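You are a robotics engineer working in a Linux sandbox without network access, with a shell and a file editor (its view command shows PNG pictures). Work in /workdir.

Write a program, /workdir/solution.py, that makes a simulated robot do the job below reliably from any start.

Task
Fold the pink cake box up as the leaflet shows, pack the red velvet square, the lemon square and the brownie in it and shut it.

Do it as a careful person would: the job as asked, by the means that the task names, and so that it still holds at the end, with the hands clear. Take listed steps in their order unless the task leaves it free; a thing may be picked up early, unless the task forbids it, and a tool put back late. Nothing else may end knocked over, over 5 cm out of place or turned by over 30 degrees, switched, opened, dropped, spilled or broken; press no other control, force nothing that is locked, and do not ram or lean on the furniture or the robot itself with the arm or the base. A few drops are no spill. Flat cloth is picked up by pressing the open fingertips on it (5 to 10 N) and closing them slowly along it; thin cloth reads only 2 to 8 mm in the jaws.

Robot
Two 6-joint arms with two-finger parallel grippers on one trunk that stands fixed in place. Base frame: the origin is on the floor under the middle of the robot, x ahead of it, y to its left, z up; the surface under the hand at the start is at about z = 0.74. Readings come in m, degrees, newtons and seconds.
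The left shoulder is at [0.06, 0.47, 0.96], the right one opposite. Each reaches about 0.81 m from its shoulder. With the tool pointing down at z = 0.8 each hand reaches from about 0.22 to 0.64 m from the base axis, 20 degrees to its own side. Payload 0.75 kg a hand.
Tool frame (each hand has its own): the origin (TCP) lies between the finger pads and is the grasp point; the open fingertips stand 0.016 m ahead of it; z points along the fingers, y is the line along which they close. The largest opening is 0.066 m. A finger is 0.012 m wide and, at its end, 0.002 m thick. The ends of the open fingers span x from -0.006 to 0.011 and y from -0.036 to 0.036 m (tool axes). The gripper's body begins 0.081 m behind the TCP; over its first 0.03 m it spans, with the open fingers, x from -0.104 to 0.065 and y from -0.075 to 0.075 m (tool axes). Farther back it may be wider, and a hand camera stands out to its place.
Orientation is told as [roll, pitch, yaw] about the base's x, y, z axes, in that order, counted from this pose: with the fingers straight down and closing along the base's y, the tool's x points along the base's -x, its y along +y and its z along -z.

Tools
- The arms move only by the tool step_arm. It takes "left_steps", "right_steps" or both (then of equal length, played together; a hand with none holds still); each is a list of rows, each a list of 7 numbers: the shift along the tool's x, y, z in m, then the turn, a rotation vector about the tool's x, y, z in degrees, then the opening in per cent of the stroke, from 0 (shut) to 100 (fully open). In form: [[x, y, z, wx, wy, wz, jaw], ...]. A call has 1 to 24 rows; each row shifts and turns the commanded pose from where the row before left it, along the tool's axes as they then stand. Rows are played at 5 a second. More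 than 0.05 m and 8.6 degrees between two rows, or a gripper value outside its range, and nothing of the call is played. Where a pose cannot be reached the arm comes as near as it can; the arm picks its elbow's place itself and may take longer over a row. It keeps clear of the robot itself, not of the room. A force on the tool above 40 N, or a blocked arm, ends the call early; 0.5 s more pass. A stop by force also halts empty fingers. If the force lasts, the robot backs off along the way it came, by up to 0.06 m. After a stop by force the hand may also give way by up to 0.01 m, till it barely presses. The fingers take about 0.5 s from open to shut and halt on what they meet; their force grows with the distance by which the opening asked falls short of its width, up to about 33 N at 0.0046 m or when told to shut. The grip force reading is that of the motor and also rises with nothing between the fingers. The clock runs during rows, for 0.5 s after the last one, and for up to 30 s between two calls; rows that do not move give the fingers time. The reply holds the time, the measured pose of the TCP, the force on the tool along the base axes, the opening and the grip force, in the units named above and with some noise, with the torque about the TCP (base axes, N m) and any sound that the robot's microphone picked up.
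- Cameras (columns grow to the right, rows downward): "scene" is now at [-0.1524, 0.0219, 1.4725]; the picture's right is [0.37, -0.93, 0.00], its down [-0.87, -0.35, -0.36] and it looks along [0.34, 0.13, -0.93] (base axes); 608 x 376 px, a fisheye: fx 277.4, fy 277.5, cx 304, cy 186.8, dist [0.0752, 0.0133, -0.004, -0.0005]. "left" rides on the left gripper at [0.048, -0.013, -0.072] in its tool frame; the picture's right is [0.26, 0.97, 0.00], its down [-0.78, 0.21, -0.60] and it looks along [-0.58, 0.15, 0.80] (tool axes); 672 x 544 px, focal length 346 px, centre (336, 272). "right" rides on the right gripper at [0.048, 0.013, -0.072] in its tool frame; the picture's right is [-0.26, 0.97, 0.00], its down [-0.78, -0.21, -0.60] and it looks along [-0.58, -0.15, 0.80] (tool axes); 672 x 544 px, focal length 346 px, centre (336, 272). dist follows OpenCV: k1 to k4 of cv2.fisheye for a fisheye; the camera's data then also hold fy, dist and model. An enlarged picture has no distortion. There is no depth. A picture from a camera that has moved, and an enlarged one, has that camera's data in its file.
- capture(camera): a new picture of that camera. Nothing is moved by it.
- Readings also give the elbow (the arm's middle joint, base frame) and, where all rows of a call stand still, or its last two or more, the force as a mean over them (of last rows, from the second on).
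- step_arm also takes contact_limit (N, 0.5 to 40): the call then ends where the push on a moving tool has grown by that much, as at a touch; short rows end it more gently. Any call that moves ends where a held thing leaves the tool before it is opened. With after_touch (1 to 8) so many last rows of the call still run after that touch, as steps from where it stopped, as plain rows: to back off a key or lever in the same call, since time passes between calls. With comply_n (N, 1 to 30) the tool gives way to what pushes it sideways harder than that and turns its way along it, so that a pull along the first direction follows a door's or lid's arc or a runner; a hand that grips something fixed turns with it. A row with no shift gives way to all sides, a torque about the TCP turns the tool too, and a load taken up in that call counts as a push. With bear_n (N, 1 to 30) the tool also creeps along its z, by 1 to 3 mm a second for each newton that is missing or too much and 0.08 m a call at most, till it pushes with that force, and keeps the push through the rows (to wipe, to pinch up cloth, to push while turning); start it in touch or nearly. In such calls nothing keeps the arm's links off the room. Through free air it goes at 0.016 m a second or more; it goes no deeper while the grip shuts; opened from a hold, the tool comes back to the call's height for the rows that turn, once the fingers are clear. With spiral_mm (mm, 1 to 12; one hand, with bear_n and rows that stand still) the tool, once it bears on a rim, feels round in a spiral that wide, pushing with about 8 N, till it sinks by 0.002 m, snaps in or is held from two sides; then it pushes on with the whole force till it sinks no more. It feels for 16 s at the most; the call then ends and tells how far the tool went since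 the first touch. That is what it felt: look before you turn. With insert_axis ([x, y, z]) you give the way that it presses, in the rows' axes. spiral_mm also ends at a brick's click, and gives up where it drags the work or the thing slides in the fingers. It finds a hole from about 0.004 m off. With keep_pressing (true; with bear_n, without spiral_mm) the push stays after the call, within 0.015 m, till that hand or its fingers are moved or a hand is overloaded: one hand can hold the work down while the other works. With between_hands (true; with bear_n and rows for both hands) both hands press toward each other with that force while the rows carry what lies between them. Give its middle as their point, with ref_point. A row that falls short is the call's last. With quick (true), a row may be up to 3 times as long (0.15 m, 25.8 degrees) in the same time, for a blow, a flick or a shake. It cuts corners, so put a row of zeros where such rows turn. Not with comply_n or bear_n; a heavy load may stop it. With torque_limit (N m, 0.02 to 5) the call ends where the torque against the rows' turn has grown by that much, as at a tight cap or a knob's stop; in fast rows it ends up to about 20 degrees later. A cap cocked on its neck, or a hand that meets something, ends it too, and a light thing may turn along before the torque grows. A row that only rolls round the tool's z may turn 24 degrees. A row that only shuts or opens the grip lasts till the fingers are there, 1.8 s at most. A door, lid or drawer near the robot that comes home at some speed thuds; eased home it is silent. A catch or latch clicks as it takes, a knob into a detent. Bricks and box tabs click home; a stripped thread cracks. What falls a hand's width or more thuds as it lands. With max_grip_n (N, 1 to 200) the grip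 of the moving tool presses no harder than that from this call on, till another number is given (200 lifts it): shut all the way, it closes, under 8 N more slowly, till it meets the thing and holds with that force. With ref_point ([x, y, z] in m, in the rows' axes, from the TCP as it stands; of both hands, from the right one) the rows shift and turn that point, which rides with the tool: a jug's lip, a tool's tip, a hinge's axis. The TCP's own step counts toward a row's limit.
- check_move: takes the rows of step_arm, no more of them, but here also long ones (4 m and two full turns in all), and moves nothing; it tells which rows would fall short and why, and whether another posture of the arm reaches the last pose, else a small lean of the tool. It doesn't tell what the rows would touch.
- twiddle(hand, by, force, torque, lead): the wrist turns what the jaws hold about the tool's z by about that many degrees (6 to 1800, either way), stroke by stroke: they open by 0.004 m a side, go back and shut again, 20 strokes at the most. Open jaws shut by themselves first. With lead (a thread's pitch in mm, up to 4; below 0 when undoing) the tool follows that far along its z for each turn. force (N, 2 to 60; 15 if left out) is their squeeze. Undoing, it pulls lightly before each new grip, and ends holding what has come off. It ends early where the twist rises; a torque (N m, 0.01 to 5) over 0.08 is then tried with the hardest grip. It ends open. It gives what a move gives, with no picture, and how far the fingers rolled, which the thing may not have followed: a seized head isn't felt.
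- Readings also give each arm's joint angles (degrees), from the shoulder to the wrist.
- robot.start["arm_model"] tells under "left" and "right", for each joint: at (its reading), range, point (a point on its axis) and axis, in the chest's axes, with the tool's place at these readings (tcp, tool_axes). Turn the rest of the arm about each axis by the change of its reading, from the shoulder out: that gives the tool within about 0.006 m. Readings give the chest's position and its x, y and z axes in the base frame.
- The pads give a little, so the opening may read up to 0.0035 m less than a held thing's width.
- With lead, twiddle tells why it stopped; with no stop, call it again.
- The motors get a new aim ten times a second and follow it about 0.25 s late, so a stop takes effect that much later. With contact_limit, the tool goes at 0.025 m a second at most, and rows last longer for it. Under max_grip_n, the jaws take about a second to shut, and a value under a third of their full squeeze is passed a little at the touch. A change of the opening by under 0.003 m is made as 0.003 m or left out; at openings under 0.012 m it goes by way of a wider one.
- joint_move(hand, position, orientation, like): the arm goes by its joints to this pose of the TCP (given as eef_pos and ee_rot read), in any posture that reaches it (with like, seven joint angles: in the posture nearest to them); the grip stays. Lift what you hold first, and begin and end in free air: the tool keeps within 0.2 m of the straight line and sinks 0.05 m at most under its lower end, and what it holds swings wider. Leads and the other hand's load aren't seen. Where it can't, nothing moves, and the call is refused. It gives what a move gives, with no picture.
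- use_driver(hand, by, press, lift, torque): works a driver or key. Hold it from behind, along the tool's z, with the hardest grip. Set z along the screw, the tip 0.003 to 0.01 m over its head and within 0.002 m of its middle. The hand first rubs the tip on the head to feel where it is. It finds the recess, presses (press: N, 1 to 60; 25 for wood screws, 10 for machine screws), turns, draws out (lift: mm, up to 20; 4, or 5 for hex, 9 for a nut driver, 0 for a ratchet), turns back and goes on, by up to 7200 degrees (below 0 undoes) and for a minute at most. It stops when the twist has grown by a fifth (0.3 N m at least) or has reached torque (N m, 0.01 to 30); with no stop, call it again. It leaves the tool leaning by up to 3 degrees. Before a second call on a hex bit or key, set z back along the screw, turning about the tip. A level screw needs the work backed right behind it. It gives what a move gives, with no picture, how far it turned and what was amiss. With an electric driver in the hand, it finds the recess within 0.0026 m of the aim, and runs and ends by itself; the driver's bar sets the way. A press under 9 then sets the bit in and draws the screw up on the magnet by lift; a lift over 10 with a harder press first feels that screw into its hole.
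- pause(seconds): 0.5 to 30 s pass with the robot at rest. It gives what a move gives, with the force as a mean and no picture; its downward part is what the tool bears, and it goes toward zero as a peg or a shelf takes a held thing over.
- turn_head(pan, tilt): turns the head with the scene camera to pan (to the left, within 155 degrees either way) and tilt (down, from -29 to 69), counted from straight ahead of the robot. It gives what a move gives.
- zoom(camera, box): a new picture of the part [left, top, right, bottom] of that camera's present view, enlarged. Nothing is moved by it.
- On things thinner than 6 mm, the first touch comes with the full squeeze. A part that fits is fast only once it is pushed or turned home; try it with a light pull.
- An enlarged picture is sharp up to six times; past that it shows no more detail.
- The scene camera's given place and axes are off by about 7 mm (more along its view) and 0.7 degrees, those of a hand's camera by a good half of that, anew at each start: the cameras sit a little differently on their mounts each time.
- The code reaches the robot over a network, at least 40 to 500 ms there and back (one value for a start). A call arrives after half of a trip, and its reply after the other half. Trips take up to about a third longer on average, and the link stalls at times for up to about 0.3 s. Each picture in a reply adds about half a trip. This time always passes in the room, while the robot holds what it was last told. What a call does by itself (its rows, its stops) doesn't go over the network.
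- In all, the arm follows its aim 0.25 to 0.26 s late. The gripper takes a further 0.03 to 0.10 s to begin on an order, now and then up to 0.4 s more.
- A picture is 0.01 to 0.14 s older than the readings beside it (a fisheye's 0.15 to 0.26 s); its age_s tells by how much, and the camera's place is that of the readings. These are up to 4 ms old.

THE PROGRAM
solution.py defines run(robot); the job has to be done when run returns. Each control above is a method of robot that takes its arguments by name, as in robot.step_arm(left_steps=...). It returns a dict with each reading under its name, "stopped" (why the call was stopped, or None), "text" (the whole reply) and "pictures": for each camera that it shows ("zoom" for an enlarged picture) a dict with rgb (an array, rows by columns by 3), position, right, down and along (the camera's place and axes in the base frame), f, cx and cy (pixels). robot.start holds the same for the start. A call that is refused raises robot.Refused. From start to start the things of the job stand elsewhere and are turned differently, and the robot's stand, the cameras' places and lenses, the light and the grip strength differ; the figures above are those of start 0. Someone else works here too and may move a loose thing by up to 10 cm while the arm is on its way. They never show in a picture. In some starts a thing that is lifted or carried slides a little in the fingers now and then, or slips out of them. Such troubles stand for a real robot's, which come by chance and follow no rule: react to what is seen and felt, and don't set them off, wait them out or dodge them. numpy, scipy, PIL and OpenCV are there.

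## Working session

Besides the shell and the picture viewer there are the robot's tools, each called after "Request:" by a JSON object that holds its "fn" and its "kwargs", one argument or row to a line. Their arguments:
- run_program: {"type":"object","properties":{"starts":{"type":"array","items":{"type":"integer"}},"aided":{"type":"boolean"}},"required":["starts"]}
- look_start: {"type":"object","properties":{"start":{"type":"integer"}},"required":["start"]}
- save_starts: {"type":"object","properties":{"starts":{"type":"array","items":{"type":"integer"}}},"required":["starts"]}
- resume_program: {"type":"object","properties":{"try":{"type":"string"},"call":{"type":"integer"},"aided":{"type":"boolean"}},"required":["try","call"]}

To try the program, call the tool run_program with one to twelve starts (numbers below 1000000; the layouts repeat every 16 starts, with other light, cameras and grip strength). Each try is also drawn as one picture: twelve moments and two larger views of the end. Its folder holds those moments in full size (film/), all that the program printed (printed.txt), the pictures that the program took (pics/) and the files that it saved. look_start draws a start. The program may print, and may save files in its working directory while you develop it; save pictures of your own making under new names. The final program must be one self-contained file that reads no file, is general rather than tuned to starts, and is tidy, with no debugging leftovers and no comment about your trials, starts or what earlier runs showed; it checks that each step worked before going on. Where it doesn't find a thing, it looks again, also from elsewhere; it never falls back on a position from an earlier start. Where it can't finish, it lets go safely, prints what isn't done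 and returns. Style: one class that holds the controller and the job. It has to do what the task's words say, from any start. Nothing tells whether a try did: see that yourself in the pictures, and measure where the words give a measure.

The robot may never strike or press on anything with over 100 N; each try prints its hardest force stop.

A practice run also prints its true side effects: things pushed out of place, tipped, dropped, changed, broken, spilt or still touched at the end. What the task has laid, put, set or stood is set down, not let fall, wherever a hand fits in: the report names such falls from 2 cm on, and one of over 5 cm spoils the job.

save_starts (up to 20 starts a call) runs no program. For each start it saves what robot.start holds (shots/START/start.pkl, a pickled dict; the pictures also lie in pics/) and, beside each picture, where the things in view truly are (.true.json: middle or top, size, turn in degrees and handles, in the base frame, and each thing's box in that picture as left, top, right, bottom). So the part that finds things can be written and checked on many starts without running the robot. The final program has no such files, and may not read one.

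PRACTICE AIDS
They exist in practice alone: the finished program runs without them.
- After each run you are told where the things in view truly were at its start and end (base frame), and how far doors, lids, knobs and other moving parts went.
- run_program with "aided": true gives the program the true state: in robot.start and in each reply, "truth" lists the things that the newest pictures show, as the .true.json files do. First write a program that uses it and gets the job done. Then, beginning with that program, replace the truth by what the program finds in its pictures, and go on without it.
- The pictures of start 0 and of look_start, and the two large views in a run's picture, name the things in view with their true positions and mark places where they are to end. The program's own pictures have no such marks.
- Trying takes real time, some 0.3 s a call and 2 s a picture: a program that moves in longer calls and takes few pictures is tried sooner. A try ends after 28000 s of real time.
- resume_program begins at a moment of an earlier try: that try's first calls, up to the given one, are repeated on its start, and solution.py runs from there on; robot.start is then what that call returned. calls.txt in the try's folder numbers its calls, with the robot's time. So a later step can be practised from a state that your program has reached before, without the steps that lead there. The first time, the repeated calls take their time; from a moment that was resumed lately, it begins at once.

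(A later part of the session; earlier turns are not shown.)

View /tmp/m.png

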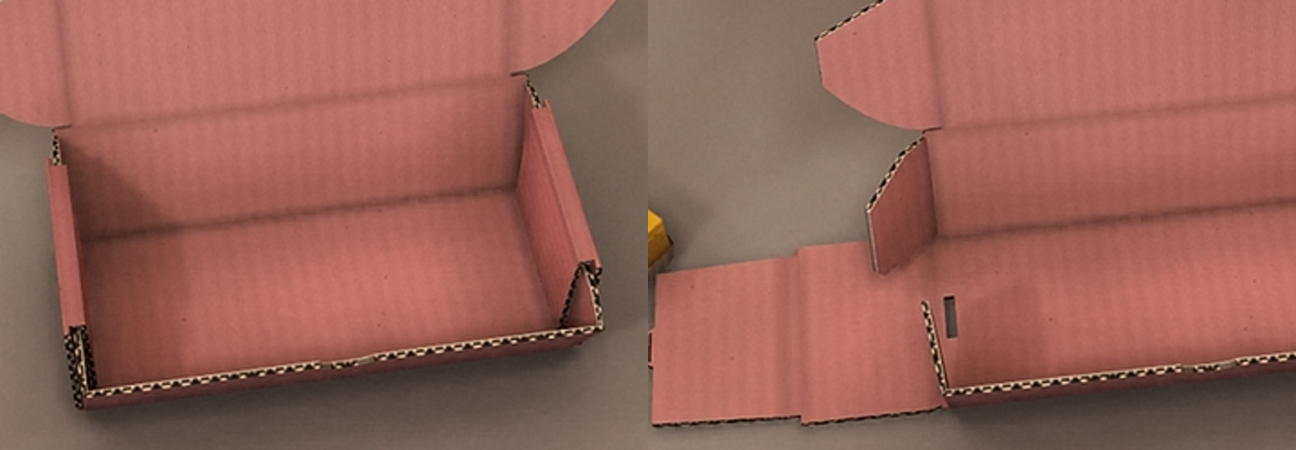

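```bash
cd /workdir && ls && ls dev && wc -l dev/*.py | tail -80 && cat mk.sh && cat dev/core.py
```

```text
__pycache__
dev
mk.sh
mont.py
pics
runs
shots
solution.py
start0
zs.sh
core.py
dbg.py
e1.py
e10.py
e11.py
e12.py
e13.py
e13a.py
e14.py
e15.py
e16.py
e17.py
e18.py
e19.py
e2.py
e20.py
e21.py
e22.py
e23.py
e24.py
e25.py
e26.py
e27.py
e28.py
e3.py
e4.py
e5.py
e6.py
e7.py
e8.py
e9.py
kin.py
lab.py
lib0.py
mock.py
model.py
pnp.py
pnp2.py
steps.py
top.py
  166 dev/core.py
   71 dev/dbg.py
   29 dev/e1.py
   27 dev/e10.py
   12 dev/e11.py
    4 dev/e12.py
    9 dev/e13.py
    9 dev/e13a.py
    9 dev/e14.py
    5 dev/e15.py
    7 dev/e16.py
    5 dev/e17.py
    5 dev/e18.py
    3 dev/e19.py
   26 dev/e2.py
    7 dev/e20.py
    5 dev/e21.py
    7 dev/e22.py
    7 dev/e23.py
    3 dev/e24.py
    4 dev/e25.py
    6 dev/e26.py
    4 dev/e27.py
    4 dev/e28.py
   13 dev/e3.py
    8 dev/e4.py
   15 dev/e5.py
   11 dev/e6.py
   14 dev/e7.py
   20 dev/e8.py
   24 dev/e9.py
   27 dev/kin.py
   18 dev/lab.py
   37 dev/lib0.py
   45 dev/mock.py
   66 dev/model.py
   42 dev/pnp.py
   35 dev/pnp2.py
  327 dev/steps.py
   13 dev/top.py
 1149 total
#!/bin/bash
cd /workdir; cat dev/core.py dev/pnp2.py dev/model.py dev/steps.py dev/dbg.py "$@" > solution.py; python3 dev/mock.py $V 2>&1 | grep -v '^ *[~^]*$' | tail -${T:-12} | cut -c1-200
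import numpy as np, cv2, time, pickle
from types import SimpleNamespace as NS
from scipy.spatial.transform import Rotation as Rot
np.set_printoptions(precision=4,suppress=True,linewidth=200)
R0=np.diag([-1.,1,-1]); HANDS=('left','right'); SIDE={'left':1,'right':-1}
TABLE=0.74; CARD=0.0028; TIP=np.array([0.0022,0,0.016]); IDX=[0,1,3,4,5,6]
def rpy2R(a): return Rot.from_euler('xyz',a,degrees=True).as_matrix()@R0
def R2rpy(R): return Rot.from_matrix(R@R0).as_euler('xyz',degrees=True)
def unit(v): v=np.asarray(v,float); return v/np.linalg.norm(v)
def frame(z,y):
    z=unit(z); y=np.asarray(y,float); y=unit(y-z*(y@z)); return np.column_stack([np.cross(y,z),y,z])
def expm(w): return cv2.Rodrigues(np.asarray(w,float))[0]
def logm(R): return Rot.from_matrix(R).as_rotvec()
def rz(d): return expm([0,0,np.radians(d)])
def ortho(M): u,_,vt=np.linalg.svd(M); return u@vt
def camR(c): return ortho(np.column_stack([c['right'],c['down'],c['along']]))
def proj(c,R,p,X):
    Y=(X-p)@R; z=np.maximum(Y[:,2],1e-3); return np.column_stack([c['cx']+c['f']*Y[:,0]/z,c['cy']+c['f']*Y[:,1]/z]),Y[:,2]
def samp(im,uv): return cv2.remap(im,uv[...,0].astype('f4')-.5,uv[...,1].astype('f4')-.5,cv2.INTER_LINEAR,borderMode=cv2.BORDER_REPLICATE)
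STIFF=np.array([70,200,260,12,40,10.])
NCAL=16
CALSD=np.r_[np.radians([1,1,1,2,2,3]),[.003]*3,[.001]*3,np.radians([1,2,5,5])]
class Core:
    def __init__(s,robot):
        s.r=robot; s.last=robot.start; s.arm={}
        for h in HANDS:
            m=robot.start['arm_model'][h]; c=np.array(robot.start['chest position'])
            a=s.arm[h]=NS(q0=np.radians(np.array(m['at'])[IDX]),lim=np.radians(np.array(m['range'])[IDX]),pt=np.array(m['point'])[IDX]+c,
                ax=np.array([unit(m['axis'][i]) for i in IDX]),tcp=np.array(m['tcp'])+c,R=ortho(np.array(m['tool_axes']).T),
                cal=np.zeros(NCAL),force=np.zeros(6),jaw=100.,dir=np.zeros(6),cam=None,
                ff={1:np.radians([.14,1.0,.4,.15,.2,.15]),-1:-np.radians([.14,1.0,.4,.15,.2,.15])})
            a.q=s.joints(h); a.cmd=s.fk(h,a.q)[:2]
    def fk(s,h,q):
        a=s.arm[h]; R=np.eye(3); t=np.zeros(3); P=np.empty((6,3)); A=np.empty((6,3))
        for i in range(6):
            P[i]=R@a.pt[i]+t; A[i]=R@a.ax[i]; R=R@expm(a.ax[i]*(q[i]-a.q0[i])); t=P[i]-R@a.pt[i]
        return R@a.tcp+t,R@a.R,P,A
    def levers(s,h,q):
        p,R,P,A=s.fk(h,q); M=np.array([P[4]]*3+[p-.09*R[:,2]]*3)-P
        return A[:,0]*M[:,1]-A[:,1]*M[:,0]
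    def true(s,h,q,cal=None):
        c=s.arm[h].cal if cal is None else cal
        p,R,P,A=s.fk(h,q+c[:6]+np.r_[0,c[12:16],0]*s.levers(h,q))
        return p+R@(c[6:9]+TIP)+c[9:12],R,P,A
    def ik(s,h,p,R,q,model=None):
        a=s.arm[h]; q=np.array(q,float); model=model or s.true
        for it in range(40):
            t,Q,P,A=model(h,q); e=np.r_[p-t,.2*logm(R@Q.T)]
            if np.linalg.norm(e)<3e-5: break
            J=np.vstack([np.cross(A,t-P).T,.2*A.T]); d=np.linalg.solve(J.T@J+2e-5*np.eye(6),J.T@e)
            q=np.clip(q+d*min(1,.3/np.abs(d).max()),a.lim[:,0]+.04,a.lim[:,1]-.04)
        return q,np.linalg.norm(e)
    def joints(s,h):
        q=np.radians(np.array(s.last[h+'_joint angles'])[IDX]); p,R,P,A=s.fk(h,q)
        J=np.vstack([np.cross(A,p-P).T/1e-4,A.T/5e-4]); e=np.r_[(s.last[h+'_eef_pos']-p)/1e-4,logm(rpy2R(s.last[h+'_ee_rot'])@R.T)/5e-4]
        return q+np.linalg.solve(J.T@J+np.eye(6)/5e-4**2,J.T@e)
    def tip(s,h): return s.true(h,s.joints(h))[:2]
    def aim(s,h): return s.true(h,s.arm[h].q)[:2]
    def sag(s,h,q): return np.radians([0,-2.4,-.6,-1,-1,0])*s.levers(h,q)+np.radians([0,-.72,-.2,0,0,0])
    def jm(s,h,p,R):
        a=s.arm[h]; ori=R2rpy(R).round(3); p=np.round(p,5)
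        s.last=s.r.joint_move(hand=h,position=p.tolist(),orientation=ori.tolist()); a.cmd=(np.array(p),rpy2R(ori)); a.q=s.joints(h); a.dir=np.zeros(6)
    def line(s,h,wps,step,ang):
        a=s.arm[h]; p,R=s.aim(h); q=a.q; jaw=a.jaw; f=a.force; out=[]
        for w in wps:
            P,Q=np.asarray(w[0],float),w[1]; J=w[2] if len(w)>2 else jaw; F=w[3] if len(w)>3 else f; r=logm(R.T@Q)
            n=max(1,int(np.ceil(max(np.linalg.norm(P-p)/step,np.degrees(np.linalg.norm(r))/ang)-.01)))
            for k in range(1,n+1):
                q,e=s.ik(h,p+(P-p)*k/n,R@expm(r*k/n),q)
                if e>.003: raise RuntimeError(f'unreachable {h} {e:.3f} {np.degrees(q).round(0)}')
                out.append((q,jaw+(J-jaw)*k/n,f+(F-f)*k/n))
            p,R,jaw,f=P,Q,J,F
        return out
    def rows(s,h,path):
        a=s.arm[h]; out=[]
        for q,jaw,*f in path:
            a.force=f[0] if f else a.force; dq=q-a.q; a.dir=np.where(np.abs(dq)>np.radians(.03),np.sign(dq),a.dir); a.q=q; a.jaw=jaw
            t,_,P,A=s.true(h,q); push=(np.cross(A,t-P)@a.force[:3]+A@a.force[3:])/STIFF
            p,R=s.fk(h,q+push-s.sag(h,q)+a.ff[1]*(a.dir>0)+a.ff[-1]*(a.dir<0))[:2]; c,C=a.cmd
            d=C.T@(p-c); w=logm(C.T@R); k=min(1,.0495/(np.linalg.norm(d)+1e-9),.149/(np.linalg.norm(w)+1e-9))
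            row=np.round(np.r_[d*k,np.degrees(w*k),jaw],5); out.append(row.tolist()); a.cmd=(c+C@row[:3],C@expm(np.radians(row[3:6])))
        return out
    def play(s,paths,hold=0,**kw):
        n=max(map(len,paths.values()))+hold
        R={h:s.rows(h,p+[p[-1]]*(n-len(p))) for h,p in paths.items()}
        for k in range(0,n,24):
            s.last=s.r.step_arm(**{h+'_steps':v[k:k+24] for h,v in R.items()},**kw)
            if s.last.get('heard'): print('  HEARD',s.last['heard'])
            if s.last['stopped']:
                print('STOP',s.last['stopped'][:60],'k',k,*[(h,s.inB(s.tip(h)[0]),s.last[h+'_ft_force'],s.last[h+'_opening']) for h in paths])
                for h in HANDS: a=s.arm[h]; a.q=s.joints(h); a.cmd=s.fk(h,a.q-s.sag(h,a.q))[:2]; a.force=np.zeros(6)
                if 'left the tool' not in s.last['stopped']: raise RuntimeError('stopped')
                for h in HANDS: s.resync(h)
                return
    def resync(s,h):
        a=s.arm[h]; q=a.q; s.jm(h,*s.fk(h,q-s.sag(h,q))[:2]); a.q=q; a.ff={d:d*np.radians([.14,1.0,.4,.15,.2,.15]) for d in(1,-1)}
    def go(s,left=None,right=None,step=.025,ang=5,hold=0,**kw):
        s.play({h:s.line(h,w,step,ang) for h,w in zip(HANDS,(left,right)) if w},hold,**kw)
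    def settle(s,*hands,tol=.0012,n=4):
        for it in range(n):
            paths={}
            for h in hands:
                a=s.arm[h]; q=s.joints(h); e=a.q-q
                if np.linalg.norm(s.true(h,q)[0]-s.aim(h)[0])<tol: continue
                big=np.abs(e)>np.radians([.04,.04,.06,.12,.12,.3])
                for d in(1,-1): a.ff[d]=a.ff[d]+np.clip(e,-.01,.01)*(a.dir==d)*big*.8
                a.dir=np.where(big,np.sign(e),a.dir); paths[h]=[(a.q,a.jaw)]
            if not paths: break
            s.play(paths,1)
    def err(s,h): return ((s.tip(h)[0]-s.aim(h)[0])*1000).round(1)
    def snap(s,h):
        r=s.r.capture(camera=h); c=r['pictures'][h]; s.truth={t['name'].replace('pink cake box ',''):t for t in r.get('truth',[])}
        c['q']=s.joints(h); c['hand']=h; return c
    # ---- fingers
    def fit_fingers(s,h,pics):
        a=s.arm[h]; c=pics[0]; pt,Rt=s.fk(h,c['q'])[:2]; R=Rt.T@camR(c); p=np.array([.0483,-.0128*SIDE[h],-.0728])
        I=cv2.GaussianBlur(np.median([k['rgb'].max(2) for k in pics],0).astype('f4'),(0,0),.8)
        P=[];T=[]
        for g in(1,-1):
            y=g*.0333
            for d in np.linspace(.002,.04,12):
                P+=[[-.0027-.351*d,y+g*.0955*d,.016-d],[.0071+.202*d,y+g*(.0022+.4385*d),.016-d]]; T+=[[-.351,g*.0955,-1],[.202,g*.4385,-1]]
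            for x in np.linspace(-.001,.005,6): P.append([x,y,.016]);T.append([1,0,0])
        P=np.array(P);T=np.array(T); C=np.column_stack([np.full(len(P),.002),np.sign(P[:,1])*.0345,P[:,2]-.004]); x=np.zeros(6)
        f=lambda x,X:proj(c,expm(x[3:])@R,p+x[:3],X)[0]
        for W in(45,30,15,8,4,3):
            uv=f(x,P); t=f(x,P+T*1e-4)-uv; nn=t[:,::-1]*[-1,1]/np.linalg.norm(t,axis=1)[:,None]; nn*=np.sign(((uv-f(x,C))*nn).sum(1))[:,None]
            k=np.arange(-W-1,W+1.1,.25); v=samp(I,uv[:,None]+nn[:,None]*k[None,:,None]); g=(v[:,8:]-v[:,:-8])*(v[:,:-8]<100); r=k[4:-4][g.argmax(1)]; ok=g.max(1)>20
            J=np.column_stack([((f(x+e*1e-5,P)-uv)*nn).sum(1)/1e-5 for e in np.eye(6)]); d=np.zeros(6); sc=max(W/6,.5); L=np.diag(1/np.array([.004]*3+[.004]*3)**2)
            for it in range(5):
                w=ok/(sc**2+(r-J@d)**2); d=np.linalg.solve((J.T*w)@J+L,(J.T*w)@r-L@x)
            x=x+d
        a.cam=(p+x[:3]-TIP,expm(x[3:])@R); print(h,'fingers',(x[:3]*1e3).round(1),np.degrees(x[3:]).round(2),ok.sum(),'rms',(r-J@d)[ok].std().round(2))
    def campose(s,c,cal=None):
        p,R=s.true(c['hand'],c['q'],cal)[:2]; t,C=s.arm[c['hand']].cam; return R@C,p+R@t
    def B(s,u,v,z=0.): return np.array([s.box[0],s.box[1],TABLE])+s.Rb@(np.array([u,v,z])/1000)
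    @property
    def Rb(s): return expm([0,0,s.box[2]])
    def inB(s,p): return (s.Rb.T@(p-[s.box[0],s.box[1],TABLE])*1000).round(1)
    def calibrate(s,pics):
        for h in HANDS: s.fit_fingers(h,[c for c in pics if c['hand']==h])
        P,N=outline()[:2]; P=P+[0,0,CARD]; obs=[]
        for c in pics:
            R,p=s.campose(c); f=fitcam(c,P,N,s.Rb.T@R,s.Rb.T@(p-s.B(0,0)))
            if f and f['n']>70 and f['n']>.85*f['nok']: obs.append((c,f,np.linalg.cholesky(np.linalg.inv(f['cov']*4+np.diag([.0005]*3+[.002]*3)**2)).T))
        def res(x):
            o=[x[:2*NCAL]/np.tile(CALSD,2)]; Rb=expm([0,0,x[-1]]); b=np.r_[x[-3:-1],TABLE]
            for c,f,L in obs:
                k=HANDS.index(c['hand'])*NCAL; R,p=s.campose(c,x[k:k+NCAL]); o.append(L@np.r_[Rb.T@(p-b)-f['p'],logm(Rb.T@R@f['R'].T)])
            return np.concatenate(o)
        from scipy.optimize import least_squares
        r=least_squares(res,np.r_[np.zeros(2*NCAL),s.box],x_scale=.01,loss='soft_l1',f_scale=2,max_nfev=12); x=r.x
        for k,h in enumerate(HANDS): s.arm[h].cal=x[k*NCAL:(k+1)*NCAL]; print(h,'cal',np.degrees(x[k*NCAL:][:6]).round(1),(x[k*NCAL:][6:12]*1e3).round(1),np.degrees(x[k*NCAL:][12:16]).round(1))
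        s.box=x[-3:]; print('box',s.box[:2],np.degrees(s.box[2]),len(obs),'of',len(pics),'res',r.fun[2*NCAL:].reshape(-1,6).std(0).round(2))
    def tool(s,h,tilt,az,roll):
        """tilt from vertical; az: box-frame heading of the fingers (0=+u, 90=+v; mirrored for the right hand); roll about z (0: jaws close horizontally, camera below)"""
        g=SIDE[h]; return s.Rb@rz(az*g)@expm([0,-np.radians(tilt),0])@R0@rz(roll*g)
    def survey(s):
        pics=[]
        for h in HANDS: s.jm(h,[0.3,0.25*SIDE[h],1.0],rpy2R([0,0,0]))
        for x,y,z,r,p,w in[(-.03,.13,.12,-10,10,0),(-.03,.14,.08,-15,20,-55),(0,.13,.10,-35,15,-30),(.02,.12,.09,-45,0,0),(-.03,.11,.09,-40,-10,30),(-.05,.12,.11,-20,0,60),(-.06,.12,.07,-10,10,20),(-.06,.12,.10,-30,-15,-40)]:
            s.go(**{h:[(s.B(0,0)+[x,y*g,z],rpy2R([r*g,p,0])@rz(w*g))] for h,g in SIDE.items()},hold=1)
            print(s.err('left'),s.err('right'),end=' -> '); s.settle(*HANDS); print(s.err('left'),s.err('right'))
            pics+=[s.snap(h) for h in HANDS]
        s.calibrate(pics)
    def state(s): return dict(arm={h:vars(a) for h,a in s.arm.items()},box=s.box)
```

```bash
cd /workdir && cat dev/model.py && cat dev/dbg.py && cat dev/pnp2.py
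```

```text
def arcpts(c,r,a0,a1,n): return [(c[0]+r*np.cos(a),c[1]+r*np.sin(a)) for a in np.radians(np.linspace(a0,a1,n))]
def both(H): return H+[(u,-v) for u,v in H[::-1] if v]
PANELS={'base':(None,None,None,both([(-44,108),(44,108)])),
 'front':('base',(-44,0),(0,1),both(arcpts((-102,0),11,0,90,5)+[(-102,105),(-44,105)])),
 'back':('base',(44,0),(0,-1),both([(44,105),(102,105)])),
 'lid':('back',(102,0),(0,-1),both([(102,97.2),(186.2,97.2)])),
 'flap':('lid',(186.2,0),(0,-1),both([(186.2,92)]+arcpts((216.3,70.5),21.5,90,0,6)))}
for g,k in((1,'L'),(-1,'R')):
    for n,par,v,H in[('fear','front',105,[(-99.3,105),(-99.3,119),(-84.3,144),(-50.8,144),(-47.2,140.5),(-47.2,105)]),
      ('bear','back',105,[(47.2,105),(47.2,140.5),(50.8,144),(84.3,144),(99.3,119),(99.3,105)]),
      ('wing','lid',97.2,[(104.6,97.2),(105.7,106),(109.3,115),(122.3,131),(141,145),(162.8,145),(178.8,97.2)]),
      ('outer','base',108,[(-45.3,108),(-45.3,166),(45.3,166),(45.3,108)]),('top',k+'outer',166,[(-41.6,166),(-41.6,173),(41.6,173),(41.6,166)]),
      ('inner',k+'top',173,[(-41.6,173),(-38.6,227.6),(38.6,227.6),(41.6,173)])]:
        PANELS[k+n]=(par,(0,g*v),(g,0),[(u,g*w) for u,w in H][::g])
def poses(ang):
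    T={'base':(np.eye(3),np.zeros(3))}
    for n,(par,p,a,_) in PANELS.items():
        if par:
            R,t=T[par]; Q=expm(np.radians(ang.get(n,0))*np.array([*a,0.])); c=np.array([*p,1.4]); T[n]=(R@Q,t+R@(c-Q@c))
    return T
def sind(a): return np.sin(np.radians(a))
def cosd(a): return np.cos(np.radians(a))
class Job(Core):
    def ori(s,h,lean,x=None,y=None):
        """lean: (u,v) degrees by which the wrist stands off the vertical (v outward); x or y: wanted direction of that tool axis (left hand's terms)"""
        t=np.hypot(*lean); z=-np.array([lean[0]*sind(t)/max(t,1e-9),lean[1]*sind(t)/max(t,1e-9),cosd(t)])
        R=frame(z,np.cross(z,x) if y is None else y); M=np.diag([1.,SIDE[h],1]); return s.Rb@M@R@M
    def W(s,h,p,R,jaw=0,d=None,finger=0):
        """waypoint that puts the fingertip (its corner foremost along d) at box point p (v mirrored)"""
        m=np.array([1,SIDE[h],1]); o=np.zeros(3)
        if d is not None:
            k=R.T@s.Rb@(unit(d)*m); o=np.clip(k*8,-1,1)*[.0049,.0022+jaw*.00033,0]
            if finger: o[1]=-np.sign(k[1])*jaw*.00033
        return (s.B(*(np.array(p,float)*m))-R@o,R,jaw)
    def fly(s,z=150,**goals):
        paths={}
        for h,w in goals.items():
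            a=s.arm[h]; p,R=s.aim(h); P,Q,jaw=w; top=TABLE+z/1000
            up=s.line(h,[([p[0],p[1],max(top,p[2])],R)],.04,8); P1=np.array([P[0],P[1],max(top,P[2])]); q1=s.solve(h,P1,Q); q0=up[-1][0]
            n=int(max(np.abs(q1-q0).max()/.11,np.linalg.norm(P1[:2]-p[:2])/.035,2))+1; mid=[]
            for k in range(1,n+1):
                q=q0+(q1-q0)*k/n; t=s.true(h,q0)[0]; mid.append((s.ik(h,t+(P1-t)*k/n,s.true(h,q)[1],q)[0],jaw))
            keep=a.q; a.q=mid[-1][0]; down=s.line(h,[w],.03,8); a.q=keep; paths[h]=up+mid+down
        s.play(paths,1)
    def solve(s,h,p,R):
        best=None
        for roll in(-2,0,2):
            q,e=s.ik(h,p,R,np.r_[np.radians([45,10,85,0,60]),roll]*[SIDE[h]*0+1,1,1,1,1,1])
            if best is None or e+1e-4*abs(q[3])<best[0]: best=(e+1e-4*abs(q[3]),q)
        if best[0]>.003: raise RuntimeError(f'unreachable {h} {best[0]:.3f} {p} {np.degrees(best[1]).round(0)}')
        return best[1]
    def press(s,F=12,**spots):
        s.fly(z=spots.pop('z',100),**{h:s.W(h,(u,v,14),R,jaw,(0,0,-1)) for h,(u,v,R,jaw) in spots.items()}); s.settle(*spots,tol=.002)
        s.go(step=.004,**{h:[s.W(h,(u,v,2),R,jaw,(0,0,-1))] for h,(u,v,R,jaw) in spots.items()})
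        for h in spots: s.arm[h].force=np.array([0,0,-F,0,0,0.])
        s.play({h:[(s.arm[h].q,s.arm[h].jaw)] for h in spots},2)
    def lift(s,*hands,z=25):
        for h in hands: s.arm[h].force=np.zeros(6)
        s.go(step=.008,**{h:[(s.aim(h)[0]+[0,0,z/1000],s.aim(h)[1])] for h in hands})
    def slide(s,goal):
        spot=lambda h:(0,125,s.ori(h,(0,20),x=(-1,0,0)),0); s.press(**{h:spot(h) for h in HANDS}); b0=s.box.copy(); W={h:[] for h in HANDS}
        for k in np.linspace(.2,1,5):
            s.box=b0+(np.array(goal)-b0)*k
            for h in HANDS: u,v,R,_=spot(h); W[h].append(s.W(h,(u,v,2),R,0,(0,0,-1)))
        s.go(step=.004,hold=2,**W); s.lift(*HANDS)
    def state(s): return dict(super().state(),**{k:getattr(s,k) for k in('ang','off') if hasattr(s,k)})
MOCK=False
class Count:
    def __init__(c,r,n): c.r=r; c.n=n; c.start=r.start; c.Refused=r.Refused
    def __getattr__(c,k):
        def f(**kw): c.n+=1; return getattr(c.r,k)(**kw)
        return f
def mark(s,name):
    print('MARK',name,s.r.n); S=s.state(); S['calls']=s.r.n; pickle.dump(S,open(name+'.pkl','wb'))
def load(robot,f):
    s=Job(robot); S=pickle.load(open('/workdir/runs/'+f,'rb')); s.ang={}
    for h in HANDS: vars(s.arm[h]).update(S['arm'][h])
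    for k,v in S.items():
        if k!='arm': setattr(s,k,v)
    for h in HANDS: s.arm[h].force=np.r_[s.arm[h].force,0,0,0][:6]
    s.r=Count(robot,getattr(s,'calls',47)); return s
def scene_box(s,p,half):
    if not hasattr(s,'sc'): s.sc=s.r.capture(camera='scene')['pictures']['scene']
    c=s.sc; d=np.array(p)-c['position']; x=np.array([[[d@c['right']/(d@c['along']),d@c['down']/(d@c['along'])]]])
    u,v=cv2.fisheye.distortPoints(x,np.array([[c['f'],0,c['cx']],[0,c['fy'],c['cy']],[0,0,1]]),c['dist'])[0,0]
    return [int(u-half),int(v-half),int(u+half),int(v+half)]
def short(n):
    w=n.replace('pink cake box','').split()
    if not w: return 'base'
    if w[0] in('left','right'): return w[0][0].upper()+{'front':'fear','back':'bear','lid':'wing','outer':'outer','wall':'top','inner':'inner'}[w[1]]
    return {'tuck':'flap'}.get(w[0],w[0])
def angles(T):
    A={n:t['now'] for n,t in T.items() if 'now' in t}
    if 'base' not in T: return A
    y=np.radians(T['base']['yaw']+90)
    def el(k,sg):
        X=[np.array(T[g+k]['axis'])*m*sg for g,m in(('L',1),('R',-1)) if g+k in T]
        if X: x=np.mean(X,0); return (np.degrees(np.arctan2(x[2],sg*(x[0]*np.cos(y)+x[1]*np.sin(y))))+60)%360-60
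    for n,a in(('back',el('bear',1)),('front',el('fear',-1))):
        if n not in A and a is not None: A[n]=a
    a=el('wing',1)
    if 'lid' not in A and a is not None and 'back' in A: A['lid']=a-A['back']
    return A
def truthbox(T):
    A=poses(angles(T)); M=[[0,0]]; X=[T['base']['centre'][:2]]
    for n,t in T.items():
        if 'pivot' in t and (PANELS[n][0]=='base' or PANELS[PANELS[n][0]][0]=='base' and (PANELS[n][0] in T or n.endswith('ear'))):
            par,p,a,H=PANELS[n]; p=np.array([*p,1.4])
            if n.endswith('ear'): p[0]=73.25*np.sign(H[0][0])
            M.append((A[par][0]@p+A[par][1])[:2]/1000); X.append(t['pivot'][:2])
    M=np.array(M)@[1,1j]; X=np.array(X)@[1,1j]; a=np.angle(((X-X.mean())*(M-M.mean()).conj()).sum()) if len(M)>2 else np.radians(T['base']['yaw']+90); c=X.mean()-M.mean()*np.exp(1j*a)
    return np.array([c.real,c.imag,a])
def rep(s,tag='',at=(30,0,40),half=72,cam=None,use=False):
    if MOCK: return
    r=s.r.capture(camera=cam) if cam else s.r.zoom(camera='scene',box=scene_box(s,s.B(*at),half))
    T={short(t['name']):t for t in r.get('truth',[]) if t['name'].startswith('pink') and 'inside' not in t['name']}; s.truth=r.get('truth',[])
    A=angles(T); s.ang.update(A); pose=''
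    if 'base' in T:
        b=truthbox(T)
        if not hasattr(s,'off'): s.off=s.box-b
        d=b+s.off-s.box; pose='d %.1f %.1f %.1f tilt %d'%(d[0]*1e3,d[1]*1e3,np.degrees(d[2]),T['base']['tilt'])
        if use: s.box=b+s.off
    P=getattr(s,'prev',{}); s.prev=dict(P,**{n:a for n,a in A.items() if abs(a-P.get(n,0))>1.2}); print(tag,'|',' '.join('%s%d'%(n,round(A[n])) for n in PANELS if n in A and abs(A[n]-P.get(n,0))>1.2),'|',pose,'|',*[h[0]+'%d,%d,%d'%tuple(s.err(h).round())+' F%d,%d,%d'%tuple(s.last[h+'_ft_force']) for h in HANDS])
    pickle.dump(dict(pic=list(r['pictures'].values())[0],truth=s.truth,tag=tag,box=s.box,off=getattr(s,'off',0),tips={h:s.tip(h) for h in HANDS}),open('v%03d.pk'%s.r.n,'wb'))
def drift(s,h,name,c,w,tag=''):
    if MOCK: return
    r=s.r.capture(camera=h); T={short(t['name']):t for t in r['truth'] if t['name'].startswith('pink') and 'inside' not in t['name']}; th=T[name]['now'] if name in T else np.nan
    p,R=s.tip(h); m=np.array([1,SIDE[h],1]); w=np.array([*w,0.]); g=np.sign(R[:,1]@s.Rb@(w*m)); X=(s.Rb.T@(p+R[:,1]*g*s.last[h+'_opening']/2-s.B(0,0)))*1000*m-[*c,1.4]
    e=w*cosd(th)+np.array([0,0,sind(th)]); n=-w*sind(th)+np.array([0,0,cosd(th)]); s.ang[name]=th
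    print('%s %s=%.1f r=%.1f up=%.1f lat=%.1f'%(tag,name,th,X@e,X@n,X@np.cross(w,[0,0,1])),s.last[h+'_ft_force'],s.last[h+'_opening'],s.last[h+'_grip_force'])
def peek(s,h,*names):
    def f(tag):
        if MOCK: return
        r=s.r.capture(camera=h); T={short(t['name']):t for t in r['truth'] if t['name'].startswith('pink') and 'inside' not in t['name']}; s.ang.update({n:t['now'] for n,t in T.items() if 'now' in t})
        p,R=s.tip(h); e=np.degrees(s.Rb.T@logm(R@s.aim(h)[1].T)).round(1)
        print(tag,*['%s=%.1f'%(n,T[n]['now']) for n in names if n in T],'err',s.err(h),e,'F',*np.round(s.last[h+'_ft_force']).astype(int),'op',s.last[h+'_opening'],s.last[h+'_grip_force'])
    return f
def outline():
    arc=lambda c,r,a0,a1,n:[(c[0]+r*np.cos(a),c[1]+r*np.sin(a)) for a in np.radians(np.linspace(a0,a1,n))]
    H=arc((-102,0),11,0,90,5)+[(-102,105),(-99.3,105),(-99.3,119),(-84.3,144),(-50.8,144),(-47.2,140.5),None,(-45.3,144),(-45.3,165.5),(-41.6,165.5),(-41.6,173),(-38.6,227.6),(-9.6,227.6),None,(9.6,227.6),(38.6,227.6),(41.6,173),(41.6,165.5),(45.3,165.5),(45.3,144),None,(47.2,140.5),(50.8,144),(84.3,144),(99.3,119),(99.3,108),None,(105.7,106),(109.3,115),(122.3,131),(141,145),(162.8,145),(178.8,97.2),(186.2,97.2),(186.2,92)]+arc((216.3,70.5),21.5,90,0,6)+[(237.8,0)]+[None,(-10.5,98.8),(10.5,98.8),(10.5,103.2),(-10.5,103.2),(-10.5,98.8)][::1]
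    P=[];N=[];ID=[]
    for k,(a,b) in enumerate(zip(H,H[1:])):
        if a is None or b is None: continue
        a=np.array(a);b=np.array(b);L=np.linalg.norm(b-a)
        if L<4: continue
        t=(b-a)/L; n=np.array([-t[1],t[0]]); m=max(1,int(L/4))
        for j in range(m):
            p=a+(b-a)*(j+.5)/m
            for sg in(1,-1): P.append([p[0],sg*p[1],0]);N.append([n[0],sg*n[1],0]);ID.append(k)
    return np.array(P)/1000,np.array(N),np.array(ID),H
def fitcam(c,X,N,R=None,p=None):
    rgb=cv2.GaussianBlur(c['rgb'].astype('f4'),(0,0),0.8); S=rgb[...,0]-rgb[...,1]
    dark=cv2.dilate(cv2.morphologyEx((rgb.max(2)<75).astype('u1'),cv2.MORPH_OPEN,np.ones((9,9),'u1')),np.ones((9,9),'u1')).astype('f4')
    R=camR(c) if R is None else R; p=np.array(c['position']) if p is None else p; h,w=S.shape
    for W in(60,50,40,30,20,14,8,5,4,4):
        uv,z=proj(c,R,p,X); n=proj(c,R,p,X+N*1e-3)[0]-uv; t=proj(c,R,p,X+np.cross(N,[0,0,1])*1e-3)[0]-uv
        nn=np.column_stack([-t[:,1],t[:,0]]); nn*=np.sign((nn*n).sum(1))[:,None]/np.linalg.norm(nn,axis=1)[:,None]
        ok=(z>0.03)&(uv[:,0]>3)&(uv[:,0]<w-3)&(uv[:,1]>3)&(uv[:,1]<h-3)
        k=np.arange(-W-1,W+1.1,.5); Q=uv[:,None]+nn[:,None]*k[None,:,None]
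        s=samp(S,Q); g=s[:,:-4]-s[:,4:]; g[samp(dark,Q)[:,2:-2]>0]=0; kk=k[2:-2]
        j=(g*np.exp(-.5*(kk/W)**2)).argmax(1); I=np.arange(len(X)); gm=g[I,j]; ok&=(gm>15)&(j>0)&(j<len(kk)-1)
        j=np.clip(j,1,len(kk)-2); a,b_,d=g[I,j-1],g[I,j],g[I,j+1]; r=kk[j]+.5*np.clip(.5*(a-d)/np.minimum(a-2*b_+d,-1e-3),-1,1)
        if ok.sum()<20: return None
        J=np.zeros((len(X),6))
        for i in range(6):
            e=np.zeros(6);e[i]=1e-5; J[:,i]=((proj(c,Rot.from_rotvec(e[3:]).as_matrix()@R,p+e[:3],X)[0]-uv)*nn).sum(1)/1e-5
        x=np.zeros(6); sc=max(W/4,.7)
        for it in range(6):
            wt=ok/(1+((r-J@x)/sc)**2); Hh=(J*wt[:,None]).T@J+np.diag([1/.01**2]*3+[1/.08**2]*3)*sc**2*(W>10); x=np.linalg.solve(Hh,(J*wt[:,None]).T@r)
        R=Rot.from_rotvec(x[3:]).as_matrix()@R; p=p+x[:3]
    res=r-J@x; good=ok&(np.abs(res)<1.5)
    return dict(R=R,p=p,n=good.sum(),nok=ok.sum(),rms=res[good].std(),res=res,good=good,mm=res/np.abs((n*nn).sum(1)),cov=np.linalg.inv(Hh)*.25)
```

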